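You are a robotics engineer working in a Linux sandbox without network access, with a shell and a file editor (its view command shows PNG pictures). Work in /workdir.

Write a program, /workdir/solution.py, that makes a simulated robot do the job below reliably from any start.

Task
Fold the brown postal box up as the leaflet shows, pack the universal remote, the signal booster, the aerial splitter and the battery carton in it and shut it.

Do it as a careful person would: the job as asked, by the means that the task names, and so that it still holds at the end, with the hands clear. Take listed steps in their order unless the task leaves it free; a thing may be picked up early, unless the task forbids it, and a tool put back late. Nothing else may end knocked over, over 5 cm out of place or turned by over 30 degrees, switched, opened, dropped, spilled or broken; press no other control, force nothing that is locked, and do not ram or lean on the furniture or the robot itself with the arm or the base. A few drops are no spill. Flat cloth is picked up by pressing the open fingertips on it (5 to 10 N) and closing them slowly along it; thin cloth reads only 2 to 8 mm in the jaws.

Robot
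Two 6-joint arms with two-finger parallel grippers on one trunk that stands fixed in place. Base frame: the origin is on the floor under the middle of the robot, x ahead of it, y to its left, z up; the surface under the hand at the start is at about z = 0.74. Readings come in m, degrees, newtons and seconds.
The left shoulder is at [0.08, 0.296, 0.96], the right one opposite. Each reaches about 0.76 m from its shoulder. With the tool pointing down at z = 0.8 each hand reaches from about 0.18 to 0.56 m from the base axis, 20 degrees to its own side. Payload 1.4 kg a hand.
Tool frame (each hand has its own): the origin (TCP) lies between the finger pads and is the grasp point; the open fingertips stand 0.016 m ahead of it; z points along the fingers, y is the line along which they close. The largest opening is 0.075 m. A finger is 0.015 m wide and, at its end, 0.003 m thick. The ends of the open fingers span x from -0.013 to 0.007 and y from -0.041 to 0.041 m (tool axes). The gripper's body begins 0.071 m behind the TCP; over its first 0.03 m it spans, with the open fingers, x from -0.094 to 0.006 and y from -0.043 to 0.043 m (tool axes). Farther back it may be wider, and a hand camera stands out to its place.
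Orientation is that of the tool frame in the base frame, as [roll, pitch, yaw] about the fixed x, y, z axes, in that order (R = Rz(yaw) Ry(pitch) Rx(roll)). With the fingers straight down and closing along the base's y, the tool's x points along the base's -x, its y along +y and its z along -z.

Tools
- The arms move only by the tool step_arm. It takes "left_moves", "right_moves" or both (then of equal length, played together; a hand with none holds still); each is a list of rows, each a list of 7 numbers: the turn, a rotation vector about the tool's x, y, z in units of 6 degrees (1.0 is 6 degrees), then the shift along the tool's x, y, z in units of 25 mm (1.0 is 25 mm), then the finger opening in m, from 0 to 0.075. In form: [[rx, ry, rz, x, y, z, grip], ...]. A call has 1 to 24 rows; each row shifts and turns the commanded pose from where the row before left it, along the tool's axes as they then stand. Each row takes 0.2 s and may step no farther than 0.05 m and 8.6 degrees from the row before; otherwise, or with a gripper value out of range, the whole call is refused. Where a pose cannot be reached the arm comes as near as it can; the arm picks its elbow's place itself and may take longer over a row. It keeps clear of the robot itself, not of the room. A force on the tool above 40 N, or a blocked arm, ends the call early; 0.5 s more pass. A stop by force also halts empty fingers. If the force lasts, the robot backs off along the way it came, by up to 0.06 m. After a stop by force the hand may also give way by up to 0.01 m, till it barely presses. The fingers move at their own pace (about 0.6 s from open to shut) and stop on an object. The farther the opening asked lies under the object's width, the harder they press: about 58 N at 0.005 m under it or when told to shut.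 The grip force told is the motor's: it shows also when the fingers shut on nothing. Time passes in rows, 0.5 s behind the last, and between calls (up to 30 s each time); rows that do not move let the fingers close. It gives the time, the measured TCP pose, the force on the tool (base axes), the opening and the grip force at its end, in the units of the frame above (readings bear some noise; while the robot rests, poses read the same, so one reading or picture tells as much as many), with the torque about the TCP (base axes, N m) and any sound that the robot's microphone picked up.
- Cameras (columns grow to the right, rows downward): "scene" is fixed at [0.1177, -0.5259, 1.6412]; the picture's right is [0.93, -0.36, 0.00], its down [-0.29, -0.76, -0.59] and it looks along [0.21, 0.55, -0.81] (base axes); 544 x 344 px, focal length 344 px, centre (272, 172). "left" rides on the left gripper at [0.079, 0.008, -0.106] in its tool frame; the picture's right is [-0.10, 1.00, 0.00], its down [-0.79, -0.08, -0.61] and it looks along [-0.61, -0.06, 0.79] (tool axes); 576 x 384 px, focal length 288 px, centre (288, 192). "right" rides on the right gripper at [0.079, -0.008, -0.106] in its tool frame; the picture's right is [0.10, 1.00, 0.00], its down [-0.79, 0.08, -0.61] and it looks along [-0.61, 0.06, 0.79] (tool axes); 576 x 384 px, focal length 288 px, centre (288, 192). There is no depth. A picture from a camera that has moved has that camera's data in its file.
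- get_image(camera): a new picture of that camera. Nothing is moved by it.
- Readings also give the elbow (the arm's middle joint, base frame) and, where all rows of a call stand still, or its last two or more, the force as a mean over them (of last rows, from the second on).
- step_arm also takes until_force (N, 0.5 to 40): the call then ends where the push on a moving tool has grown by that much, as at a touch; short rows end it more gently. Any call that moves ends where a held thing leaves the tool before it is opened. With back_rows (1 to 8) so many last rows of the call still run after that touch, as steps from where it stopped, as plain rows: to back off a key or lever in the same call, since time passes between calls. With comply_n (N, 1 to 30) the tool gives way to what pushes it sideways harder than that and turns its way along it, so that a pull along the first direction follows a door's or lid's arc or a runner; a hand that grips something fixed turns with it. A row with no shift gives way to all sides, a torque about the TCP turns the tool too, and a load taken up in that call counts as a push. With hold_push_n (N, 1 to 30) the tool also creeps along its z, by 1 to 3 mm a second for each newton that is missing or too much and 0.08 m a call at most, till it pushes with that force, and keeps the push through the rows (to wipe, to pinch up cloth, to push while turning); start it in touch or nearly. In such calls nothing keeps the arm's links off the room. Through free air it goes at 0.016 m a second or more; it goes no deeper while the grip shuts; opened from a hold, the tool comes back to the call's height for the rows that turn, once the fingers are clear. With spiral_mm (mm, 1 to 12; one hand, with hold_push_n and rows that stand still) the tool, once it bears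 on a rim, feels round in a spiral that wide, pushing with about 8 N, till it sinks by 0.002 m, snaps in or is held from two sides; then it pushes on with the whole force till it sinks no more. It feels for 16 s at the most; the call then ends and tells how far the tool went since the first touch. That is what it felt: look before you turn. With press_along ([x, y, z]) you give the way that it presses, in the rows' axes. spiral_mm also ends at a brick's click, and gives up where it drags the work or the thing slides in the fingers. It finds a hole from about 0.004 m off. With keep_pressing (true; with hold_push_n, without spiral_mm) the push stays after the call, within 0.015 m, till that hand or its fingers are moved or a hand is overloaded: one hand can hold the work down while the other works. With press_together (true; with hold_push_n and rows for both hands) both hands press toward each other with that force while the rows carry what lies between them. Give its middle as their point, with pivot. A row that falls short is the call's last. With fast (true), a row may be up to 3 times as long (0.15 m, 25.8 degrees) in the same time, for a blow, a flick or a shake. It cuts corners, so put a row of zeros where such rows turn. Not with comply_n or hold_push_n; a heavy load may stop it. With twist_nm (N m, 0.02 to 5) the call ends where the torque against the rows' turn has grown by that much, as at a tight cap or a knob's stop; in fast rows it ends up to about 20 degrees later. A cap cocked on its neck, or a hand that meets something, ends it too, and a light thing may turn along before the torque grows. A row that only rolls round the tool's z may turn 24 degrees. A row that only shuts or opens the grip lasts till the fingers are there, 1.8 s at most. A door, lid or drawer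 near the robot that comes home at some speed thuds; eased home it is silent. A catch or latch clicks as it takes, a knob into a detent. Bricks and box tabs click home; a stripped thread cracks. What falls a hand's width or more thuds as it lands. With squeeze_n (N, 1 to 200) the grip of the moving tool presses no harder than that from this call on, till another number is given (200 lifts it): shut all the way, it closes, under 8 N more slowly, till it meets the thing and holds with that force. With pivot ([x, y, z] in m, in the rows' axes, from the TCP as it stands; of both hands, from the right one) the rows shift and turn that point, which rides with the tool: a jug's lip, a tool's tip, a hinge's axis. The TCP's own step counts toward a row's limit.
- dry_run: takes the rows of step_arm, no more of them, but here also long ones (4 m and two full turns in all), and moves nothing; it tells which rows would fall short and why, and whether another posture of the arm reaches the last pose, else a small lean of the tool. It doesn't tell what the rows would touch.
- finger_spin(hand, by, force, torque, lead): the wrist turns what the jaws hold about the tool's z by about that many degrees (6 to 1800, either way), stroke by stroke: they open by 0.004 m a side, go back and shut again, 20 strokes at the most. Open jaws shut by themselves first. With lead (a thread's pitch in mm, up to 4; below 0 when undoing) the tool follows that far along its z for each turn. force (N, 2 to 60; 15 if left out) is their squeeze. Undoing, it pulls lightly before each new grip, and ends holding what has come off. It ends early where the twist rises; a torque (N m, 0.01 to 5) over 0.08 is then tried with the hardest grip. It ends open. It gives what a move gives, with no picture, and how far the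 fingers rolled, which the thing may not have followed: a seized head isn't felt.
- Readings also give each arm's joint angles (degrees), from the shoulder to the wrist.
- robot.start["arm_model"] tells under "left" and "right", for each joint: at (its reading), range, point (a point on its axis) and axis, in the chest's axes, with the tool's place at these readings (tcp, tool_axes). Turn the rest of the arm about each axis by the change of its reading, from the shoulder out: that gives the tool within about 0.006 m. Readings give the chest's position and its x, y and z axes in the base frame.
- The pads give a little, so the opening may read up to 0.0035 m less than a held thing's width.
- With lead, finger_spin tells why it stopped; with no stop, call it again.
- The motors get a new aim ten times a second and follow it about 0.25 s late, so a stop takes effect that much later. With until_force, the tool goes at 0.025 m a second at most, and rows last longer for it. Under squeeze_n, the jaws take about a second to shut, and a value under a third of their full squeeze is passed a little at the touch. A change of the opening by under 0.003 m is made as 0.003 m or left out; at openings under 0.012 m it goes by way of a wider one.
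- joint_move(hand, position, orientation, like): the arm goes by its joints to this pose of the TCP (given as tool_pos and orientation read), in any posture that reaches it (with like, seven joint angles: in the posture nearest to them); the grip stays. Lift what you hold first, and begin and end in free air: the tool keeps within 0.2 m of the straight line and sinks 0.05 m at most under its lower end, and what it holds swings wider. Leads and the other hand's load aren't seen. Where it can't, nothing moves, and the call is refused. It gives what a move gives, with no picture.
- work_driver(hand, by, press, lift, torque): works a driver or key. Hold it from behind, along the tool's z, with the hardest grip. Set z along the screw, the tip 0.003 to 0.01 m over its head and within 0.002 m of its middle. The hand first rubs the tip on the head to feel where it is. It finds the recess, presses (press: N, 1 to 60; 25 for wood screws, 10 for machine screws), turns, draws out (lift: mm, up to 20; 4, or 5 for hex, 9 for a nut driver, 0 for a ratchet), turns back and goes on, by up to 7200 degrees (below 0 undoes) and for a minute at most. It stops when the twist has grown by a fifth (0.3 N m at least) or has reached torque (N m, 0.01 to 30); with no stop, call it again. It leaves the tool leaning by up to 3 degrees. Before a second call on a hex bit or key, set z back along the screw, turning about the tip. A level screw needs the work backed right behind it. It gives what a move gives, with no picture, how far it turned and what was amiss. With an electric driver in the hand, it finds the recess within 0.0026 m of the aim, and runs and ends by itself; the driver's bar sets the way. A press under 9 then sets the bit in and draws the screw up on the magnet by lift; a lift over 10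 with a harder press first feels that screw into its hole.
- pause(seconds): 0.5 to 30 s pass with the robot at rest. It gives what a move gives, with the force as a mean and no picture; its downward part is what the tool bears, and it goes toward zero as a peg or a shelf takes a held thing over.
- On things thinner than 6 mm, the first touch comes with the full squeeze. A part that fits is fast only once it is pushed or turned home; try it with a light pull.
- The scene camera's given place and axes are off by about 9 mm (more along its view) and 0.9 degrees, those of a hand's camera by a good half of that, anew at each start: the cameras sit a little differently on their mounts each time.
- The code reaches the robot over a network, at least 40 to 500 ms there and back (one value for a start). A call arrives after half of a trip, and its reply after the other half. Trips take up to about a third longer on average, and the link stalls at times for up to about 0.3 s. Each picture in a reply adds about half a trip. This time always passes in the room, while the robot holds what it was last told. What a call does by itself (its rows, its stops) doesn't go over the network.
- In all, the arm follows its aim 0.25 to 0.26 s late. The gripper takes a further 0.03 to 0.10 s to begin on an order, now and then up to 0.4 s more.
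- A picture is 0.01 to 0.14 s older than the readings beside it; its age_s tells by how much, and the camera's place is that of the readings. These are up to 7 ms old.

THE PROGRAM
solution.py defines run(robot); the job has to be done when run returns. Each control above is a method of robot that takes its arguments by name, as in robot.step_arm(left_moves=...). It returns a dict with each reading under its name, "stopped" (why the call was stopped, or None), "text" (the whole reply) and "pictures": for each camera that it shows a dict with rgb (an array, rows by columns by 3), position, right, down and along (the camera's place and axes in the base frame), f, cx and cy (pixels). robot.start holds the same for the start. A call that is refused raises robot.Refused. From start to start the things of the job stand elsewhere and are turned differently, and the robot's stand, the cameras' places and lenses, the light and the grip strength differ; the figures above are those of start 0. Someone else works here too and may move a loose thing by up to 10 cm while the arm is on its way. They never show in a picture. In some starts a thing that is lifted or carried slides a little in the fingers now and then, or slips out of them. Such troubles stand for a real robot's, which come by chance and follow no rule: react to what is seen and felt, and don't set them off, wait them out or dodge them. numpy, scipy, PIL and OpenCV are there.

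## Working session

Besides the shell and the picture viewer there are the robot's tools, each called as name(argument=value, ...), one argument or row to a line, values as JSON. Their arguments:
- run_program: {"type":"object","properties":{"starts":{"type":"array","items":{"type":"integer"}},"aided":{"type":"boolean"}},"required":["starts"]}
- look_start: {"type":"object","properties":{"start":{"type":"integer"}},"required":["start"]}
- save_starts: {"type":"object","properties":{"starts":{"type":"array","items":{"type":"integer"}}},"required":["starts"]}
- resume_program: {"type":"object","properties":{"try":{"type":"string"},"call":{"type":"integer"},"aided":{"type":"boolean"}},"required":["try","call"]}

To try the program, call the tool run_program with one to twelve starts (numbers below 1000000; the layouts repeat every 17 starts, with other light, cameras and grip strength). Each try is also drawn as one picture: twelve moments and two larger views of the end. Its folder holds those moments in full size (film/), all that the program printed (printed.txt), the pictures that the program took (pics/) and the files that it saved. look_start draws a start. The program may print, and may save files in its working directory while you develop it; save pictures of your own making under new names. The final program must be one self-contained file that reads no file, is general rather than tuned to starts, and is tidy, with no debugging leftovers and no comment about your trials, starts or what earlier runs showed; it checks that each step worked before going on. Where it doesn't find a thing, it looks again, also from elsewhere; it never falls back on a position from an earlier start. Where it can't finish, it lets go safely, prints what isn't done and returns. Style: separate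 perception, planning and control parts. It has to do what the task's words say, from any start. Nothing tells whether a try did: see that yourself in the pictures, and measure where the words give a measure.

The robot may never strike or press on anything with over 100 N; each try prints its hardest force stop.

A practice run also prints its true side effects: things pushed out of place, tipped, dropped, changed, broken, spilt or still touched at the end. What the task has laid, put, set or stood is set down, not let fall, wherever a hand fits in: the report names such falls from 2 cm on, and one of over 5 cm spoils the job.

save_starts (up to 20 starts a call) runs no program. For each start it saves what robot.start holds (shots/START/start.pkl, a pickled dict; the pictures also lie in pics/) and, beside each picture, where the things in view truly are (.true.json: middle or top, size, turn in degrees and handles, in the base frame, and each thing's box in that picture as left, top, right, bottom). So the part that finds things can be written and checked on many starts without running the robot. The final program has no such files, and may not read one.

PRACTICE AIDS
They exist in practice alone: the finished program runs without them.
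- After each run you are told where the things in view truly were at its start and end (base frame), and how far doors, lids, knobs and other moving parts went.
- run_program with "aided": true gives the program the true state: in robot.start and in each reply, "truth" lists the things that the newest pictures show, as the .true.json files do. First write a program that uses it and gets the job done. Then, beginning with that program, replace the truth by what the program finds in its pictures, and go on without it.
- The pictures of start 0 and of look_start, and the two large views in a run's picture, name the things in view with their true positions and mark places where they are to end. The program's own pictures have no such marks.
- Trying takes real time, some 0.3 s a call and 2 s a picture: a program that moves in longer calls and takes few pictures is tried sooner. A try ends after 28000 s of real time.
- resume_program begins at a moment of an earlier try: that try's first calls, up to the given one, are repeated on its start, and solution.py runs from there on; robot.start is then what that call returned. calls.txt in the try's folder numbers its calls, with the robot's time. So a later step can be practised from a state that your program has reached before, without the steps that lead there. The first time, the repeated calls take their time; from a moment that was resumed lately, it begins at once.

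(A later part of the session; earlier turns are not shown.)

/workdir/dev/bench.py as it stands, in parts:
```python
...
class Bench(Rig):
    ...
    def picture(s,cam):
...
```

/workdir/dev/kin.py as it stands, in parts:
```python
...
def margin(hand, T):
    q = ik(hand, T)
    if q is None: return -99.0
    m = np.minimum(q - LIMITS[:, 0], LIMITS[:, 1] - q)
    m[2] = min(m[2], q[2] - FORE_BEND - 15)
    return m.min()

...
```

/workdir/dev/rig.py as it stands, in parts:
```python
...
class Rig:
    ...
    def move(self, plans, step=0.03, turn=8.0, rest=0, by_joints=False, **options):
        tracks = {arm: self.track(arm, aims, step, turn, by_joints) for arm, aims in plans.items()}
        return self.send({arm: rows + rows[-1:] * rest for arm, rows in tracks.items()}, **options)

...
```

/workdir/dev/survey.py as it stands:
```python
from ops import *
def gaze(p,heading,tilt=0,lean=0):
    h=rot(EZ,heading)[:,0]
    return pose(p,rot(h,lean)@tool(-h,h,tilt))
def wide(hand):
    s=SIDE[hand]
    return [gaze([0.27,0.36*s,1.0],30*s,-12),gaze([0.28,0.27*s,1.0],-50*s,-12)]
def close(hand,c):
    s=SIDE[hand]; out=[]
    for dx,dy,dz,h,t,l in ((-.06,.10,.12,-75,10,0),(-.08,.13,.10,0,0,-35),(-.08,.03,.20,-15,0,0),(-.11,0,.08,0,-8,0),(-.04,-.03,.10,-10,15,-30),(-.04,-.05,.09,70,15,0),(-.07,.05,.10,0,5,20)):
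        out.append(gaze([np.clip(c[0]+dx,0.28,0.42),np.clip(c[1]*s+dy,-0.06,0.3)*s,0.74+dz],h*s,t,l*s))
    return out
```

```bash
cd /workdir; sed -i 's/30\*s,-12/30*s,-7/; s/-50\*s,-12/-50*s,-7/; s/0.28,0.42/0.28,0.345/; s/(-.04,-.05,.09,70,15,0)/(-.04,-.03,.09,55,15,0)/; s/,-0.06,0.3)/,-0.03,0.3)/' dev/survey.py
cat > solution.py <<'E'
import sys; sys.path.insert(0,'/workdir/dev')
from survey import *
def run(robot):
    w=Rig(robot); L=[]
    def snap(cam,tag):
        p=w.picture(cam); L.append(dict(cam=cam,tag=tag,pic=p,reading={k:v for k,v in w.shot.items() if k not in('pictures','truth')},truth=w.shot.get('truth')))
    arms=list(w.arms.values())
    for k in range(2):
        w.move({a:Aim(wide(a.name)[k],OPEN) for a in arms},by_joints=True,step=0.045,rest=3)
        if k==0: snap('scene','scene')
        for a in arms: snap(a.name,'wide')
    t=[t for e in L for t in e['truth'] if t['name']=='brown postal box'][0]
    c=np.array(t['centre'])+rot(EZ,t['yaw'])@[0,.07,0]
    for a,b in (arms,arms[::-1]):
        w.move({b:Aim(wide(b.name)[0])},by_joints=True,step=0.045)
        for T in close(a.name,c):
            if margin(a.name,T)<3: continue
            w.move({a:Aim(T)},by_joints=True,step=0.045,rest=3); snap(a.name,'close')
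    w.move({a:Aim(wide(a.name)[0]) for a in arms},by_joints=True,step=0.045)
    for a in arms:
        s=SIDE[a.name]
        for T in (gaze([0.30,0.33*s,0.93],0,0),gaze([0.30,0.30*s,0.90],-25*s,25)):
            w.move({a:Aim(T)},by_joints=True,step=0.045,rest=3); snap(a.name,'far')
        w.move({a:Aim(wide(a.name)[0])},by_joints=True,step=0.045)
    pickle.dump(L,open('log.pkl','wb'))
E
```

```text
(no output)
```

run_program(
  starts=[0,1,2,3,4,5,6,7,8],
  aided=true,
)

```text
start 0: the program ran to its end; ended at 69 s after 48 calls; force stops 0; side effects: none; picture: runs/041_start0/film.png
truly, at the start (base frame, m): brown postal box middle [0.321, 0.082, 0.741], turned -177.0 degrees; universal remote middle [0.435, 0.46, 0.749], turned -163.0 degrees; brown postal box inside top [0.321, 0.081, 0.743], turned -177.0 degrees; signal booster middle [0.614, -0.173, 0.751], turned -76.0 degrees; aerial splitter middle [0.363, -0.322, 0.748], turned 140.0 degrees; battery carton middle [0.243, 0.437, 0.748], turned -157.0 degrees; brown postal box inner wall middle [0.312, 0.244, 0.741], turned to -0.0 degrees (shut 90.0, open 0.0); brown postal box wall top middle [0.314, 0.216, 0.741], turned to -0.0 degrees (shut 90.0, open 0.0); brown postal box lid flap middle [0.337, -0.221, 0.741], turned to 0.0 degrees (shut 90.0, open 0.0); brown postal box front wall middle [0.315, 0.188, 0.741], turned to -0.0 degrees (shut 90.0, open 0.0); brown postal box left front ear middle [0.441, 0.196, 0.741], turned to -0.0 degrees (shut 90.0, open 0.0); brown postal box right front ear middle [0.189, 0.183, 0.741], turned to -0.0 degrees (shut 90.0, open 0.0); brown postal box left side middle [0.447, 0.089, 0.741], turned to 0.0 degrees (shut 90.0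, open 0.0); brown postal box right side middle [0.195, 0.075, 0.741], turned to 0.0 degrees (shut 90.0, open 0.0); brown postal box right lid wing middle [0.217, -0.134, 0.741], turned to 0.0 degrees (shut 90.0, open 0.0); brown postal box lid middle [0.332, -0.125, 0.741], turned to 0.0 degrees (shut 90.0, open 0.0)
truly, at the end (base frame, m): brown postal box middle [0.321, 0.082, 0.741], turned -177.0 degrees; universal remote middle [0.435, 0.46, 0.749], turned -163.0 degrees; brown postal box inside top [0.321, 0.081, 0.743], turned -177.0 degrees; signal booster middle [0.614, -0.173, 0.751], turned -76.0 degrees; aerial splitter middle [0.363, -0.322, 0.748], turned 140.0 degrees; battery carton middle [0.243, 0.437, 0.748], turned -157.0 degrees; brown postal box inner wall middle [0.312, 0.244, 0.741], turned to -0.0 degrees (shut 90.0, open 0.0); brown postal box wall top middle [0.314, 0.216, 0.741], turned to -0.0 degrees (shut 90.0, open 0.0); brown postal box lid flap middle [0.337, -0.221, 0.741], turned to 0.0 degrees (shut 90.0, open 0.0); brown postal box front wall middle [0.315, 0.188, 0.741], turned to -0.0 degrees (shut 90.0, open 0.0); brown postal box right front ear middle [0.189, 0.183, 0.741], turned to -0.0 degrees (shut 90.0, open 0.0); brown postal box right lid wing middle [0.217, -0.134, 0.741], turned to 0.0 degrees (shut 90.0, open 0.0); brown postal box left front ear middle [0.441, 0.196, 0.741], turned to -0.0 degrees (shut 90.0, open 0.0); brown postal box lid middle [0.332, -0.125, 0.741], turned to 0.0 degrees (shut 90.0, open 0.0); brown postal box right side middle [0.195, 0.075, 0.741], turned to 0.0 degrees (shut 90.0, open 0.0); brown postal box left lid wing middle [0.448, -0.122, 0.741], turned to 0.0 degrees (shut 90.0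, open 0.0)
truly, parts that move: brown postal box inner wall turns from 90 (shut) to 0 (open) degrees: -0 at the start, -0 to -0 on the way, -0 at the end; brown postal box wall top turns from 90 (shut) to 0 (open) degrees: -0 at the start, -0 to -0 on the way, -0 at the end; brown postal box lid flap turns from 90 (shut) to 0 (open) degrees: 0 at the start, 0 to 0 on the way, 0 at the end; brown postal box front wall turns from 90 (shut) to 0 (open) degrees: -0 at the start, -0 to -0 on the way, -0 at the end; brown postal box left front ear turns from 90 (shut) to 0 (open) degrees: -0 at the start, -0 to -0 on the way, -0 at the end; brown postal box right front ear turns from 90 (shut) to 0 (open) degrees: -0 at the start, -0 to -0 on the way, -0 at the end; brown postal box left side turns from 90 (shut) to 0 (open) degrees: 0 at the start, 0 to 0 on the way, 0 at the end; brown postal box right side turns from 90 (shut) to 0 (open) degrees: 0 at the start, 0 to 0 on the way, 0 at the end

start 1: the program ran to its end; ended at 67 s after 48 calls; force stops 0; side effects: none; picture: runs/041_start1/film.png
truly, at the start (base frame, m): brown postal box middle [0.376, 0.072, 0.741], turned 159.0 degrees; universal remote middle [0.28, 0.308, 0.749], turned 118.0 degrees; brown postal box inside top [0.375, 0.07, 0.743], turned 159.0 degrees; signal booster middle [0.454, -0.416, 0.751], turned 97.0 degrees; aerial splitter middle [0.278, -0.353, 0.748], turned 133.0 degrees; battery carton middle [0.478, 0.362, 0.748], turned -97.0 degrees; brown postal box lid middle [0.301, -0.121, 0.741], turned to 0.0 degrees (shut 90.0, open 0.0); brown postal box lid flap middle [0.266, -0.211, 0.741], turned to 0.0 degrees (shut 90.0, open 0.0); brown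 postal box left lid wing middle [0.408, -0.166, 0.741], turned to 0.0 degrees (shut 90.0, open 0.0); brown postal box back wall middle [0.337, -0.027, 0.741], turned to -0.0 degrees (shut 90.0, open 0.0); brown postal box right lid wing middle [0.192, -0.082, 0.741], turned to 0.0 degrees (shut 90.0, open 0.0); brown postal box left back ear middle [0.455, -0.072, 0.741], turned to 0.0 degrees (shut 90.0, open 0.0); brown postal box right back ear middle [0.22, 0.019, 0.741], turned to 0.0 degrees (shut 90.0, open 0.0); brown postal box right side middle [0.258, 0.118, 0.741], turned to 0.0 degrees (shut 90.0, open 0.0); brown postal box right front ear middle [0.297, 0.218, 0.741], turned to -0.0 degrees (shut 90.0, open 0.0); brown postal box left side middle [0.493, 0.026, 0.741], turned to 0.0 degrees (shut 90.0, open 0.0)
truly, at the end (base frame, m): brown postal box middle [0.376, 0.072, 0.741], turned 159.0 degrees; universal remote middle [0.28, 0.308, 0.749], turned 118.0 degrees; brown postal box inside top [0.375, 0.07, 0.743], turned 159.0 degrees; signal booster middle [0.454, -0.416, 0.751], turned 97.0 degrees; aerial splitter middle [0.278, -0.353, 0.748], turned 133.0 degrees; battery carton middle [0.478, 0.362, 0.748], turned -97.0 degrees; brown postal box lid flap middle [0.266, -0.211, 0.741], turned to 0.0 degrees (shut 90.0, open 0.0); brown postal box right front ear middle [0.297, 0.218, 0.741], turned to -0.0 degrees (shut 90.0, open 0.0); brown postal box inner wall middle [0.434, 0.222, 0.741], turned to -0.0 degrees (shut 90.0, open 0.0); brown postal box wall top middle [0.425, 0.197, 0.741], turned to -0.0 degrees (shut 90.0, open 0.0); brown postal box left lid wing middle [0.408, -0.166, 0.741], turned to 0.0 degrees (shut 90.0, open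 0.0); brown postal box lid middle [0.301, -0.121, 0.741], turned to 0.0 degrees (shut 90.0, open 0.0); brown postal box front wall middle [0.414, 0.171, 0.741], turned to -0.0 degrees (shut 90.0, open 0.0); brown postal box right side middle [0.258, 0.118, 0.741], turned to 0.0 degrees (shut 90.0, open 0.0); brown postal box right lid wing middle [0.192, -0.082, 0.741], turned to 0.0 degrees (shut 90.0, open 0.0); brown postal box back wall middle [0.337, -0.027, 0.741], turned to -0.0 degrees (shut 90.0, open 0.0)
truly, parts that move: brown postal box lid turns from 90 (shut) to 0 (open) degrees: 0 at the start, 0 to 0 on the way, 0 at the end; brown postal box lid flap turns from 90 (shut) to 0 (open) degrees: 0 at the start, 0 to 0 on the way, 0 at the end; brown postal box left lid wing turns from 90 (shut) to 0 (open) degrees: 0 at the start, 0 to 0 on the way, 0 at the end; brown postal box back wall turns from 90 (shut) to 0 (open) degrees: -0 at the start, -0 to -0 on the way, -0 at the end; brown postal box right lid wing turns from 90 (shut) to 0 (open) degrees: 0 at the start, 0 to 0 on the way, 0 at the end; brown postal box left back ear turns from 90 (shut) to 0 (open) degrees: 0 at the start, 0 to 0 on the way, 0 at the end; brown postal box right back ear turns from 90 (shut) to 0 (open) degrees: 0 at the start, 0 to 0 on the way, 0 at the end; brown postal box right side turns from 90 (shut) to 0 (open) degrees: 0 at the start, 0 to 0 on the way, 0 at the end

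start 2: the program ran to its end; ended at 62 s after 44 calls; force stops 0; side effects: none; picture: runs/041_start2/film.png
truly, at the start (base frame, m): brown postal box middle [0.494, -0.02, 0.741], turned 163.0 degrees; universal remote middle [0.619, 0.35, 0.749], turned 53.0 degrees; brown postal box inside top [0.493, -0.021, 0.743], turned 163.0 degrees; signal booster middle [0.547, -0.428, 0.751], turned -12.0 degrees; aerial splitter middle [0.775, -0.311, 0.748], turned -102.0 degrees; battery carton middle [0.389, 0.297, 0.748], turned 36.0 degrees; brown postal box right front ear middle [0.403, 0.119, 0.741], turned to -0.0 degrees (shut 90.0, open 0.0); brown postal box right side middle [0.373, 0.016, 0.741], turned to 0.0 degrees (shut 90.0, open 0.0); brown postal box wall top middle [0.532, 0.109, 0.741], turned to -0.0 degrees (shut 90.0, open 0.0); brown postal box inner wall middle [0.54, 0.135, 0.741], turned to -0.0 degrees (shut 90.0, open 0.0); brown postal box right lid wing middle [0.323, -0.188, 0.741], turned to 0.0 degrees (shut 90.0, open 0.0); brown postal box front wall middle [0.524, 0.082, 0.741], turned to -0.0 degrees (shut 90.0, open 0.0); brown postal box right back ear middle [0.343, -0.085, 0.741], turned to 0.0 degrees (shut 90.0, open 0.0); brown postal box lid middle [0.435, -0.218, 0.741], turned to 0.0 degrees (shut 90.0, open 0.0); brown postal box back wall middle [0.463, -0.122, 0.741], turned to -0.0 degrees (shut 90.0, open 0.0); brown postal box lid flap middle [0.407, -0.311, 0.741], turned to 0.0 degrees (shut 90.0, open 0.0)
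truly, at the end (base frame, m): brown postal box middle [0.494, -0.02, 0.741], turned 163.0 degrees; universal remote middle [0.619, 0.35, 0.749], turned 53.0 degrees; signal booster middle [0.547, -0.428, 0.751], turned -12.0 degrees; aerial splitter middle [0.775, -0.311, 0.748], turned -102.0 degrees; battery carton middle [0.389, 0.297, 0.748], turned 36.0 degrees; brown postal box lid flap middle [0.407, -0.311, 0.741], turned to 0.0 degrees (shut 90.0, open 0.0); brown postal box right lid wing middle [0.323, -0.188, 0.741], turned to 0.0 degrees (shut 90.0, open 0.0); brown postal box lid middle [0.435, -0.218, 0.741], turned to 0.0 degrees (shut 90.0, open 0.0); brown postal box right front ear middle [0.403, 0.119, 0.741], turned to -0.0 degrees (shut 90.0, open 0.0); brown postal box right back ear middle [0.343, -0.085, 0.741], turned to 0.0 degrees (shut 90.0, open 0.0); brown postal box left lid wing middle [0.545, -0.254, 0.741], turned to 0.0 degrees (shut 90.0, open 0.0); brown postal box back wall middle [0.463, -0.122, 0.741], turned to -0.0 degrees (shut 90.0, open 0.0); brown postal box inner wall middle [0.54, 0.135, 0.741], turned to -0.0 degrees (shut 90.0, open 0.0); brown postal box right side middle [0.373, 0.016, 0.741], turned to 0.0 degrees (shut 90.0, open 0.0); brown postal box wall top middle [0.532, 0.109, 0.741], turned to -0.0 degrees (shut 90.0, open 0.0); brown postal box left back ear middle [0.584, -0.157, 0.741], turned to 0.0 degrees (shut 90.0, open 0.0)
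truly, parts that move: brown postal box right front ear turns from 90 (shut) to 0 (open) degrees: -0 at the start, -0 to -0 on the way, -0 at the end; brown postal box right side turns from 90 (shut) to 0 (open) degrees: 0 at the start, 0 to 0 on the way, 0 at the end; brown postal box wall top turns from 90 (shut) to 0 (open) degrees: -0 at the start, -0 to -0 on the way, -0 at the end; brown postal box inner wall turns from 90 (shut) to 0 (open) degrees: -0 at the start, -0 to -0 on the way, -0 at the end; brown postal box right lid wing turns from 90 (shut) to 0 (open) degrees: 0 at the start, 0 to 0 on the way, 0 at the end; brown postal box front wall turns from 90 (shut) to 0 (open) degrees: -0 at the start, -0 to -0 on the way, -0 at the end; brown postal box right back ear turns from 90 (shut) to 0 (open) degrees: 0 at the start, 0 to 0 on the way, 0 at the end; brown postal box lid turns from 90 (shut) to 0 (open) degrees: 0 at the start, 0 to 0 on the way, 0 at the end

start 3: the program ran to its end; ended at 79 s after 48 calls; force stops 0; side effects: none; picture: runs/041_start3/film.png
truly, at the start (base frame, m): brown postal box middle [0.416, -0.015, 0.741], turned 144.0 degrees; universal remote middle [0.456, 0.324, 0.749], turned 77.0 degrees; brown postal box inside top [0.415, -0.016, 0.743], turned 144.0 degrees; signal booster middle [0.535, -0.367, 0.751], turned -104.0 degrees; aerial splitter middle [0.405, -0.43, 0.748], turned 140.0 degrees; battery carton middle [0.327, 0.412, 0.748], turned -145.0 degrees; brown postal box right side middle [0.313, 0.059, 0.741], turned to 0.0 degrees (shut 90.0, open 0.0); brown postal box right front ear middle [0.377, 0.146, 0.741], turned to -0.0 degrees (shut 90.0, open 0.0); brown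 postal box lid middle [0.294, -0.182, 0.741], turned to -0.0 degrees (shut 90.0, open 0.0); brown postal box right back ear middle [0.251, -0.026, 0.741], turned to 0.0 degrees (shut 90.0, open 0.0); brown postal box back wall middle [0.353, -0.101, 0.741], turned to -0.0 degrees (shut 90.0, open 0.0); brown postal box front wall middle [0.478, 0.071, 0.741], turned to -0.0 degrees (shut 90.0, open 0.0); brown postal box right lid wing middle [0.198, -0.117, 0.741], turned to 0.0 degrees (shut 90.0, open 0.0); brown postal box wall top middle [0.494, 0.094, 0.741], turned to -0.0 degrees (shut 90.0, open 0.0); brown postal box lid flap middle [0.237, -0.26, 0.741], turned to 0.0 degrees (shut 90.0, open 0.0); brown postal box left lid wing middle [0.385, -0.253, 0.741], turned to 0.0 degrees (shut 90.0, open 0.0)
truly, at the end (base frame, m): brown postal box middle [0.416, -0.015, 0.741], turned 144.0 degrees; universal remote middle [0.456, 0.324, 0.749], turned 77.0 degrees; brown postal box inside top [0.415, -0.016, 0.743], turned 144.0 degrees; signal booster middle [0.535, -0.367, 0.751], turned -104.0 degrees; aerial splitter middle [0.405, -0.43, 0.748], turned 140.0 degrees; battery carton middle [0.327, 0.412, 0.748], turned -145.0 degrees; brown postal box lid flap middle [0.237, -0.26, 0.741], turned to 0.0 degrees (shut 90.0, open 0.0); brown postal box left lid wing middle [0.385, -0.253, 0.741], turned to 0.0 degrees (shut 90.0, open 0.0); brown postal box lid middle [0.294, -0.182, 0.741], turned to -0.0 degrees (shut 90.0, open 0.0); brown postal box right front ear middle [0.377, 0.146, 0.741], turned to -0.0 degrees (shut 90.0, open 0.0); brown postal box right lid wing middle [0.198, -0.117, 0.741], turned to 0.0 degrees (shut 90.0, open 0.0);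 brown postal box left back ear middle [0.455, -0.174, 0.741], turned to 0.0 degrees (shut 90.0, open 0.0); brown postal box back wall middle [0.353, -0.101, 0.741], turned to -0.0 degrees (shut 90.0, open 0.0); brown postal box right side middle [0.313, 0.059, 0.741], turned to 0.0 degrees (shut 90.0, open 0.0); brown postal box right back ear middle [0.251, -0.026, 0.741], turned to 0.0 degrees (shut 90.0, open 0.0); brown postal box inner wall middle [0.511, 0.116, 0.741], turned to -0.0 degrees (shut 90.0, open 0.0)
truly, parts that move: brown postal box right side turns from 90 (shut) to 0 (open) degrees: 0 at the start, 0 to 0 on the way, 0 at the end; brown postal box right front ear turns from 90 (shut) to 0 (open) degrees: -0 at the start, -0 to -0 on the way, -0 at the end; brown postal box lid turns from 90 (shut) to 0 (open) degrees: -0 at the start, -0 to -0 on the way, -0 at the end; brown postal box right back ear turns from 90 (shut) to 0 (open) degrees: 0 at the start, 0 to 0 on the way, 0 at the end; brown postal box back wall turns from 90 (shut) to 0 (open) degrees: -0 at the start, -0 to -0 on the way, -0 at the end; brown postal box front wall turns from 90 (shut) to 0 (open) degrees: -0 at the start, -0 to -0 on the way, -0 at the end; brown postal box right lid wing turns from 90 (shut) to 0 (open) degrees: 0 at the start, 0 to 0 on the way, 0 at the end; brown postal box wall top turns from 90 (shut) to 0 (open) degrees: -0 at the start, -0 to -0 on the way, -0 at the end

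start 4: the program ran to its end; ended at 70 s after 48 calls; force stops 0; side effects: none; picture: runs/041_start4/film.png
truly, at the start (base frame, m): brown postal box middle [0.48, 0.056, 0.741], turned 172.0 degrees; universal remote middle [0.419, 0.32, 0.749], turned 147.0 degrees; brown postal box inside top [0.48, 0.054, 0.743], turned 172.0 degrees; signal booster middle [0.597, -0.412, 0.751], turned 109.0 degrees; aerial splitter middle [0.45, -0.407, 0.748], turned 167.0 degrees; battery carton middle [0.384, 0.442, 0.748], turned -27.0 degrees; brown postal box right lid wing middle [0.336, -0.136, 0.741], turned to 0.0 degrees (shut 90.0, open 0.0); brown postal box right back ear middle [0.34, -0.031, 0.741], turned to 0.0 degrees (shut 90.0, open 0.0); brown postal box lid middle [0.451, -0.149, 0.741], turned to 0.0 degrees (shut 90.0, open 0.0); brown postal box back wall middle [0.465, -0.049, 0.741], turned to -0.0 degrees (shut 90.0, open 0.0); brown postal box lid flap middle [0.437, -0.245, 0.741], turned to 0.0 degrees (shut 90.0, open 0.0); brown postal box right side middle [0.355, 0.073, 0.741], turned to 0.0 degrees (shut 90.0, open 0.0); brown postal box left lid wing middle [0.565, -0.169, 0.741], turned to 0.0 degrees (shut 90.0, open 0.0); brown postal box left back ear middle [0.59, -0.067, 0.741], turned to 0.0 degrees (shut 90.0, open 0.0); brown postal box right front ear middle [0.37, 0.18, 0.741], turned to -0.0 degrees (shut 90.0, open 0.0); brown postal box left side middle [0.605, 0.038, 0.741], turned to 0.0 degrees (shut 90.0, open 0.0)
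truly, at the end (base frame, m): brown postal box middle [0.48, 0.056, 0.741], turned 172.0 degrees; universal remote middle [0.419, 0.32, 0.749], turned 147.0 degrees; signal booster middle [0.597, -0.412, 0.751], turned 109.0 degrees; aerial splitter middle [0.45, -0.407, 0.748], turned 167.0 degrees; battery carton middle [0.384, 0.442, 0.748], turned -27.0 degrees; brown postal box lid flap middle [0.437, -0.245, 0.741], turned to 0.0 degrees (shut 90.0, open 0.0); brown postal box right front ear middle [0.37, 0.18, 0.741], turned to -0.0 degrees (shut 90.0, open 0.0); brown postal box right lid wing middle [0.336, -0.136, 0.741], turned to 0.0 degrees (shut 90.0, open 0.0); brown postal box inner wall middle [0.502, 0.216, 0.741], turned to -0.0 degrees (shut 90.0, open 0.0); brown postal box lid middle [0.451, -0.149, 0.741], turned to 0.0 degrees (shut 90.0, open 0.0); brown postal box wall top middle [0.499, 0.189, 0.741], turned to -0.0 degrees (shut 90.0, open 0.0); brown postal box right side middle [0.355, 0.073, 0.741], turned to 0.0 degrees (shut 90.0, open 0.0); brown postal box front wall middle [0.495, 0.161, 0.741], turned to -0.0 degrees (shut 90.0, open 0.0); brown postal box right back ear middle [0.34, -0.031, 0.741], turned to 0.0 degrees (shut 90.0, open 0.0); brown postal box left lid wing middle [0.565, -0.169, 0.741], turned to 0.0 degrees (shut 90.0, open 0.0); brown postal box back wall middle [0.465, -0.049, 0.741], turned to -0.0 degrees (shut 90.0, open 0.0)
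truly, parts that move: brown postal box right lid wing turns from 90 (shut) to 0 (open) degrees: 0 at the start, 0 to 0 on the way, 0 at the end; brown postal box right back ear turns from 90 (shut) to 0 (open) degrees: 0 at the start, 0 to 0 on the way, 0 at the end; brown postal box lid turns from 90 (shut) to 0 (open) degrees: 0 at the start, 0 to 0 on the way, 0 at the end; brown postal box back wall turns from 90 (shut) to 0 (open) degrees: -0 at the start, -0 to -0 on the way, -0 at the end; brown postal box lid flap turns from 90 (shut) to 0 (open) degrees: 0 at the start, 0 to 0 on the way, 0 at the end; brown postal box right side turns from 90 (shut) to 0 (open) degrees: 0 at the start, 0 to 0 on the way, 0 at the end; brown postal box left lid wing turns from 90 (shut) to 0 (open) degrees: 0 at the start, 0 to 0 on the way, 0 at the end; brown postal box left back ear turns from 90 (shut) to 0 (open) degrees: 0 at the start, 0 to 0 on the way, 0 at the end

start 5: the program ran to its end; ended at 65 s after 44 calls; force stops 0; side effects: none; picture: runs/041_start5/film.png
truly, at the start (base frame, m): brown postal box middle [0.462, 0.125, 0.741], turned 144.0 degrees; universal remote middle [0.465, 0.396, 0.749], turned -81.0 degrees; brown postal box inside top [0.461, 0.124, 0.743], turned 144.0 degrees; signal booster middle [0.347, -0.259, 0.751], turned 83.0 degrees; aerial splitter middle [0.572, -0.388, 0.748], turned -14.0 degrees; battery carton middle [0.631, 0.327, 0.748], turned -41.0 degrees; brown postal box lid flap middle [0.282, -0.119, 0.741], turned to 0.0 degrees (shut 90.0, open 0.0); brown postal box lid middle [0.339, -0.041, 0.741], turned to -0.0 degrees (shut 90.0, open 0.0); brown postal box left lid wing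 middle [0.431, -0.113, 0.741], turned to 0.0 degrees (shut 90.0, open 0.0); brown postal box right lid wing middle [0.244, 0.025, 0.741], turned to 0.0 degrees (shut 90.0, open 0.0); brown postal box back wall middle [0.399, 0.04, 0.741], turned to -0.0 degrees (shut 90.0, open 0.0); brown postal box left back ear middle [0.501, -0.034, 0.741], turned to 0.0 degrees (shut 90.0, open 0.0); brown postal box right back ear middle [0.298, 0.115, 0.741], turned to 0.0 degrees (shut 90.0, open 0.0); brown postal box left side middle [0.564, 0.051, 0.741], turned to 0.0 degrees (shut 90.0, open 0.0); brown postal box right front ear middle [0.424, 0.287, 0.741], turned to -0.0 degrees (shut 90.0, open 0.0); brown postal box right side middle [0.36, 0.2, 0.741], turned to 0.0 degrees (shut 90.0, open 0.0)
truly, at the end (base frame, m): brown postal box middle [0.462, 0.125, 0.741], turned 144.0 degrees; universal remote middle [0.465, 0.396, 0.749], turned -81.0 degrees; brown postal box inside top [0.461, 0.124, 0.743], turned 144.0 degrees; signal booster middle [0.347, -0.259, 0.751], turned 83.0 degrees; aerial splitter middle [0.572, -0.388, 0.748], turned -14.0 degrees; battery carton middle [0.631, 0.327, 0.748], turned -41.0 degrees; brown postal box right front ear middle [0.424, 0.287, 0.741], turned to -0.0 degrees (shut 90.0, open 0.0); brown postal box right side middle [0.36, 0.2, 0.741], turned to 0.0 degrees (shut 90.0, open 0.0); brown postal box lid flap middle [0.282, -0.119, 0.741], turned to 0.0 degrees (shut 90.0, open 0.0); brown postal box right back ear middle [0.298, 0.115, 0.741], turned to 0.0 degrees (shut 90.0, open 0.0); brown postal box left lid wing middle [0.431, -0.113, 0.741], turned to 0.0 degrees (shut 90.0, open 0.0); brown postal box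 front wall middle [0.525, 0.211, 0.741], turned to -0.0 degrees (shut 90.0, open 0.0); brown postal box wall top middle [0.541, 0.233, 0.741], turned to -0.0 degrees (shut 90.0, open 0.0); brown postal box inner wall middle [0.558, 0.256, 0.741], turned to -0.0 degrees (shut 90.0, open 0.0); brown postal box lid middle [0.339, -0.041, 0.741], turned to -0.0 degrees (shut 90.0, open 0.0); brown postal box right lid wing middle [0.244, 0.025, 0.741], turned to 0.0 degrees (shut 90.0, open 0.0)
truly, parts that move: brown postal box lid flap turns from 90 (shut) to 0 (open) degrees: 0 at the start, 0 to 0 on the way, 0 at the end; brown postal box lid turns from 90 (shut) to 0 (open) degrees: -0 at the start, -0 to -0 on the way, -0 at the end; brown postal box left lid wing turns from 90 (shut) to 0 (open) degrees: 0 at the start, 0 to 0 on the way, 0 at the end; brown postal box right lid wing turns from 90 (shut) to 0 (open) degrees: 0 at the start, 0 to 0 on the way, 0 at the end; brown postal box back wall turns from 90 (shut) to 0 (open) degrees: -0 at the start, -0 to -0 on the way, -0 at the end; brown postal box left back ear turns from 90 (shut) to 0 (open) degrees: 0 at the start, 0 to 0 on the way, 0 at the end; brown postal box right back ear turns from 90 (shut) to 0 (open) degrees: 0 at the start, 0 to 0 on the way, 0 at the end; brown postal box left side turns from 90 (shut) to 0 (open) degrees: 0 at the start, 0 to 0 on the way, 0 at the end

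start 6: the program ran to its end; ended at 83 s after 48 calls; force stops 0; side effects: none; picture: runs/041_start6/film.png
truly, at the start (base frame, m): brown postal box middle [0.461, 0.094, 0.741], turned 163.0 degrees; universal remote middle [0.282, 0.493, 0.749], turned -175.0 degrees; brown postal box inside top [0.46, 0.092, 0.743], turned 163.0 degrees; signal booster middle [0.4, -0.317, 0.751], turned -91.0 degrees; aerial splitter middle [0.292, -0.272, 0.748], turned -33.0 degrees; battery carton middle [0.551, 0.384, 0.748], turned 138.0 degrees; brown postal box right lid wing middle [0.289, -0.074, 0.741], turned to 0.0 degrees (shut 90.0, open 0.0); brown postal box right side middle [0.34, 0.13, 0.741], turned to 0.0 degrees (shut 90.0, open 0.0); brown postal box right front ear middle [0.371, 0.233, 0.741], turned to -0.0 degrees (shut 90.0, open 0.0); brown postal box right back ear middle [0.309, 0.029, 0.741], turned to 0.0 degrees (shut 90.0, open 0.0); brown postal box front wall middle [0.491, 0.196, 0.741], turned to -0.0 degrees (shut 90.0, open 0.0); brown postal box lid middle [0.401, -0.105, 0.741], turned to 0.0 degrees (shut 90.0, open 0.0); brown postal box wall top middle [0.499, 0.222, 0.741], turned to -0.0 degrees (shut 90.0, open 0.0); brown postal box back wall middle [0.43, -0.008, 0.741], turned to -0.0 degrees (shut 90.0, open 0.0); brown postal box inner wall middle [0.507, 0.249, 0.741], turned to -0.0 degrees (shut 90.0, open 0.0); brown postal box lid flap middle [0.373, -0.197, 0.741], turned to 0.0 degrees (shut 90.0, open 0.0)
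truly, at the end (base frame, m): brown postal box middle [0.461, 0.094, 0.741], turned 163.0 degrees; universal remote middle [0.282, 0.493, 0.749], turned -175.0 degrees; brown postal box inside top [0.46, 0.092, 0.743], turned 163.0 degrees; signal booster middle [0.4, -0.317, 0.751], turned -91.0 degrees; aerial splitter middle [0.292, -0.272, 0.748], turned -33.0 degrees; battery carton middle [0.551, 0.384, 0.748], turned 138.0 degrees; brown postal box right front ear middle [0.371, 0.233, 0.741], turned to -0.0 degrees (shut 90.0, open 0.0); brown postal box lid flap middle [0.373, -0.197, 0.741], turned to 0.0 degrees (shut 90.0, open 0.0); brown postal box right side middle [0.34, 0.13, 0.741], turned to 0.0 degrees (shut 90.0, open 0.0); brown postal box inner wall middle [0.507, 0.249, 0.741], turned to -0.0 degrees (shut 90.0, open 0.0); brown postal box wall top middle [0.499, 0.222, 0.741], turned to -0.0 degrees (shut 90.0, open 0.0); brown postal box front wall middle [0.491, 0.196, 0.741], turned to -0.0 degrees (shut 90.0, open 0.0); brown postal box right lid wing middle [0.289, -0.074, 0.741], turned to 0.0 degrees (shut 90.0, open 0.0); brown postal box lid middle [0.401, -0.105, 0.741], turned to 0.0 degrees (shut 90.0, open 0.0); brown postal box left lid wing middle [0.511, -0.141, 0.741], turned to 0.0 degrees (shut 90.0, open 0.0); brown postal box right back ear middle [0.309, 0.029, 0.741], turned to 0.0 degrees (shut 90.0, open 0.0)
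truly, parts that move: brown postal box right lid wing turns from 90 (shut) to 0 (open) degrees: 0 at the start, 0 to 0 on the way, 0 at the end; brown postal box right side turns from 90 (shut) to 0 (open) degrees: 0 at the start, 0 to 0 on the way, 0 at the end; brown postal box right front ear turns from 90 (shut) to 0 (open) degrees: -0 at the start, -0 to -0 on the way, -0 at the end; brown postal box right back ear turns from 90 (shut) to 0 (open) degrees: 0 at the start, 0 to 0 on the way, 0 at the end; brown postal box front wall turns from 90 (shut) to 0 (open) degrees: -0 at the start, -0 to -0 on the way, -0 at the end; brown postal box lid turns from 90 (shut) to 0 (open) degrees: 0 at the start, 0 to 0 on the way, 0 at the end; brown postal box wall top turns from 90 (shut) to 0 (open) degrees: -0 at the start, -0 to -0 on the way, -0 at the end; brown postal box back wall turns from 90 (shut) to 0 (open) degrees: -0 at the start, -0 to -0 on the way, -0 at the end

start 7: the program ran to its end; ended at 63 s after 44 calls; force stops 0; side effects: none; picture: runs/041_start7/film.png
truly, at the start (base frame, m): brown postal box middle [0.467, -0.047, 0.741], turned -179.0 degrees; universal remote middle [0.653, 0.247, 0.749], turned -47.0 degrees; brown postal box inside top [0.467, -0.048, 0.743], turned -179.0 degrees; signal booster middle [0.535, -0.536, 0.751], turned 4.0 degrees; aerial splitter middle [0.481, -0.442, 0.748], turned 26.0 degrees; battery carton middle [0.398, 0.268, 0.748], turned 91.0 degrees; brown postal box right front ear middle [0.339, 0.059, 0.741], turned to -0.0 degrees (shut 90.0, open 0.0); brown postal box right back ear middle [0.342, -0.154, 0.741], turned to 0.0 degrees (shut 90.0, open 0.0); brown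 postal box right side middle [0.34, -0.048, 0.741], turned to 0.0 degrees (shut 90.0, open 0.0); brown postal box right lid wing middle [0.354, -0.259, 0.741], turned to 0.0 degrees (shut 90.0, open 0.0); brown postal box front wall middle [0.465, 0.06, 0.741], turned to -0.0 degrees (shut 90.0, open 0.0); brown postal box wall top middle [0.465, 0.087, 0.741], turned to -0.0 degrees (shut 90.0, open 0.0); brown postal box back wall middle [0.468, -0.153, 0.741], turned to -0.0 degrees (shut 90.0, open 0.0); brown postal box inner wall middle [0.464, 0.115, 0.741], turned to -0.0 degrees (shut 90.0, open 0.0); brown postal box lid middle [0.47, -0.254, 0.741], turned to 0.0 degrees (shut 90.0, open 0.0); brown postal box lid flap middle [0.471, -0.35, 0.741], turned to 0.0 degrees (shut 90.0, open 0.0)
truly, at the end (base frame, m): brown postal box middle [0.467, -0.047, 0.741], turned -179.0 degrees; universal remote middle [0.653, 0.247, 0.749], turned -47.0 degrees; brown postal box inside top [0.467, -0.048, 0.743], turned -179.0 degrees; signal booster middle [0.535, -0.536, 0.751], turned 4.0 degrees; aerial splitter middle [0.481, -0.442, 0.748], turned 26.0 degrees; battery carton middle [0.398, 0.268, 0.748], turned 91.0 degrees; brown postal box right lid wing middle [0.354, -0.259, 0.741], turned to 0.0 degrees (shut 90.0, open 0.0); brown postal box lid flap middle [0.471, -0.35, 0.741], turned to 0.0 degrees (shut 90.0, open 0.0); brown postal box right back ear middle [0.342, -0.154, 0.741], turned to 0.0 degrees (shut 90.0, open 0.0); brown postal box lid middle [0.47, -0.254, 0.741], turned to 0.0 degrees (shut 90.0, open 0.0); brown postal box back wall middle [0.468, -0.153, 0.741], turned to -0.0 degrees (shut 90.0, open 0.0); brown postal box right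 front ear middle [0.339, 0.059, 0.741], turned to -0.0 degrees (shut 90.0, open 0.0); brown postal box inner wall middle [0.464, 0.115, 0.741], turned to -0.0 degrees (shut 90.0, open 0.0); brown postal box right side middle [0.34, -0.048, 0.741], turned to 0.0 degrees (shut 90.0, open 0.0); brown postal box left lid wing middle [0.585, -0.255, 0.741], turned to 0.0 degrees (shut 90.0, open 0.0); brown postal box wall top middle [0.465, 0.087, 0.741], turned to -0.0 degrees (shut 90.0, open 0.0)
truly, parts that move: brown postal box right front ear turns from 90 (shut) to 0 (open) degrees: -0 at the start, -0 to -0 on the way, -0 at the end; brown postal box right back ear turns from 90 (shut) to 0 (open) degrees: 0 at the start, 0 to 0 on the way, 0 at the end; brown postal box right side turns from 90 (shut) to 0 (open) degrees: 0 at the start, 0 to 0 on the way, 0 at the end; brown postal box right lid wing turns from 90 (shut) to 0 (open) degrees: 0 at the start, 0 to 0 on the way, 0 at the end; brown postal box front wall turns from 90 (shut) to 0 (open) degrees: -0 at the start, -0 to -0 on the way, -0 at the end; brown postal box wall top turns from 90 (shut) to 0 (open) degrees: -0 at the start, -0 to -0 on the way, -0 at the end; brown postal box back wall turns from 90 (shut) to 0 (open) degrees: -0 at the start, -0 to -0 on the way, -0 at the end; brown postal box inner wall turns from 90 (shut) to 0 (open) degrees: -0 at the start, -0 to -0 on the way, -0 at the end

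start 8: the program ran to its end; ended at 63 s after 44 calls; force stops 0; side effects: none; picture: runs/041_start8/film.png
truly, at the start (base frame, m): brown postal box middle [0.484, -0.038, 0.741], turned 166.0 degrees; universal remote middle [0.585, 0.243, 0.749], turned -122.0 degrees; brown postal box inside top [0.484, -0.04, 0.743], turned 166.0 degrees; signal booster middle [0.361, -0.453, 0.751], turned -3.0 degrees; aerial splitter middle [0.636, -0.262, 0.748], turned -102.0 degrees; battery carton middle [0.351, 0.227, 0.748], turned 82.0 degrees; brown postal box right lid wing middle [0.32, -0.213, 0.741], turned to 0.0 degrees (shut 90.0, open 0.0); brown postal box right front ear middle [0.389, 0.097, 0.741], turned to -0.0 degrees (shut 90.0, open 0.0); brown postal box right back ear middle [0.336, -0.109, 0.741], turned to 0.0 degrees (shut 90.0, open 0.0); brown postal box right side middle [0.362, -0.007, 0.741], turned to 0.0 degrees (shut 90.0, open 0.0); brown postal box lid middle [0.433, -0.239, 0.741], turned to 0.0 degrees (shut 90.0, open 0.0); brown postal box back wall middle [0.458, -0.141, 0.741], turned to -0.0 degrees (shut 90.0, open 0.0); brown postal box lid flap middle [0.409, -0.332, 0.741], turned to 0.0 degrees (shut 90.0, open 0.0); brown postal box front wall middle [0.511, 0.065, 0.741], turned to -0.0 degrees (shut 90.0, open 0.0); brown postal box wall top middle [0.518, 0.092, 0.741], turned to -0.0 degrees (shut 90.0, open 0.0); brown postal box inner wall middle [0.524, 0.119, 0.741], turned to -0.0 degrees (shut 90.0, open 0.0)
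truly, at the end (base frame, m): brown postal box middle [0.484, -0.038, 0.741], turned 166.0 degrees; universal remote middle [0.585, 0.243, 0.749], turned -122.0 degrees; brown postal box inside top [0.484, -0.04, 0.743], turned 166.0 degrees; signal booster middle [0.361, -0.453, 0.751], turned -3.0 degrees; aerial splitter middle [0.636, -0.262, 0.748], turned -102.0 degrees; battery carton middle [0.351, 0.227, 0.748], turned 82.0 degrees; brown postal box lid flap middle [0.409, -0.332, 0.741], turned to 0.0 degrees (shut 90.0, open 0.0); brown postal box right lid wing middle [0.32, -0.213, 0.741], turned to 0.0 degrees (shut 90.0, open 0.0); brown postal box lid middle [0.433, -0.239, 0.741], turned to 0.0 degrees (shut 90.0, open 0.0); brown postal box right back ear middle [0.336, -0.109, 0.741], turned to 0.0 degrees (shut 90.0, open 0.0); brown postal box left lid wing middle [0.545, -0.271, 0.741], turned to 0.0 degrees (shut 90.0, open 0.0); brown postal box back wall middle [0.458, -0.141, 0.741], turned to -0.0 degrees (shut 90.0, open 0.0); brown postal box right front ear middle [0.389, 0.097, 0.741], turned to -0.0 degrees (shut 90.0, open 0.0); brown postal box inner wall middle [0.524, 0.119, 0.741], turned to -0.0 degrees (shut 90.0, open 0.0); brown postal box left back ear middle [0.58, -0.172, 0.741], turned to 0.0 degrees (shut 90.0, open 0.0); brown postal box right side middle [0.362, -0.007, 0.741], turned to 0.0 degrees (shut 90.0, open 0.0)
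truly, parts that move: brown postal box right lid wing turns from 90 (shut) to 0 (open) degrees: 0 at the start, 0 to 0 on the way, 0 at the end; brown postal box right front ear turns from 90 (shut) to 0 (open) degrees: -0 at the start, -0 to -0 on the way, -0 at the end; brown postal box right back ear turns from 90 (shut) to 0 (open) degrees: 0 at the start, 0 to 0 on the way, 0 at the end; brown postal box right side turns from 90 (shut) to 0 (open) degrees: 0 at the start, 0 to 0 on the way, 0 at the end; brown postal box lid turns from 90 (shut) to 0 (open) degrees: 0 at the start, 0 to 0 on the way, 0 at the end; brown postal box back wall turns from 90 (shut) to 0 (open) degrees: -0 at the start, -0 to -0 on the way, -0 at the end; brown postal box lid flap turns from 90 (shut) to 0 (open) degrees: 0 at the start, 0 to 0 on the way, 0 at the end; brown postal box front wall turns from 90 (shut) to 0 (open) degrees: -0 at the start, -0 to -0 on the way, -0 at the end
```

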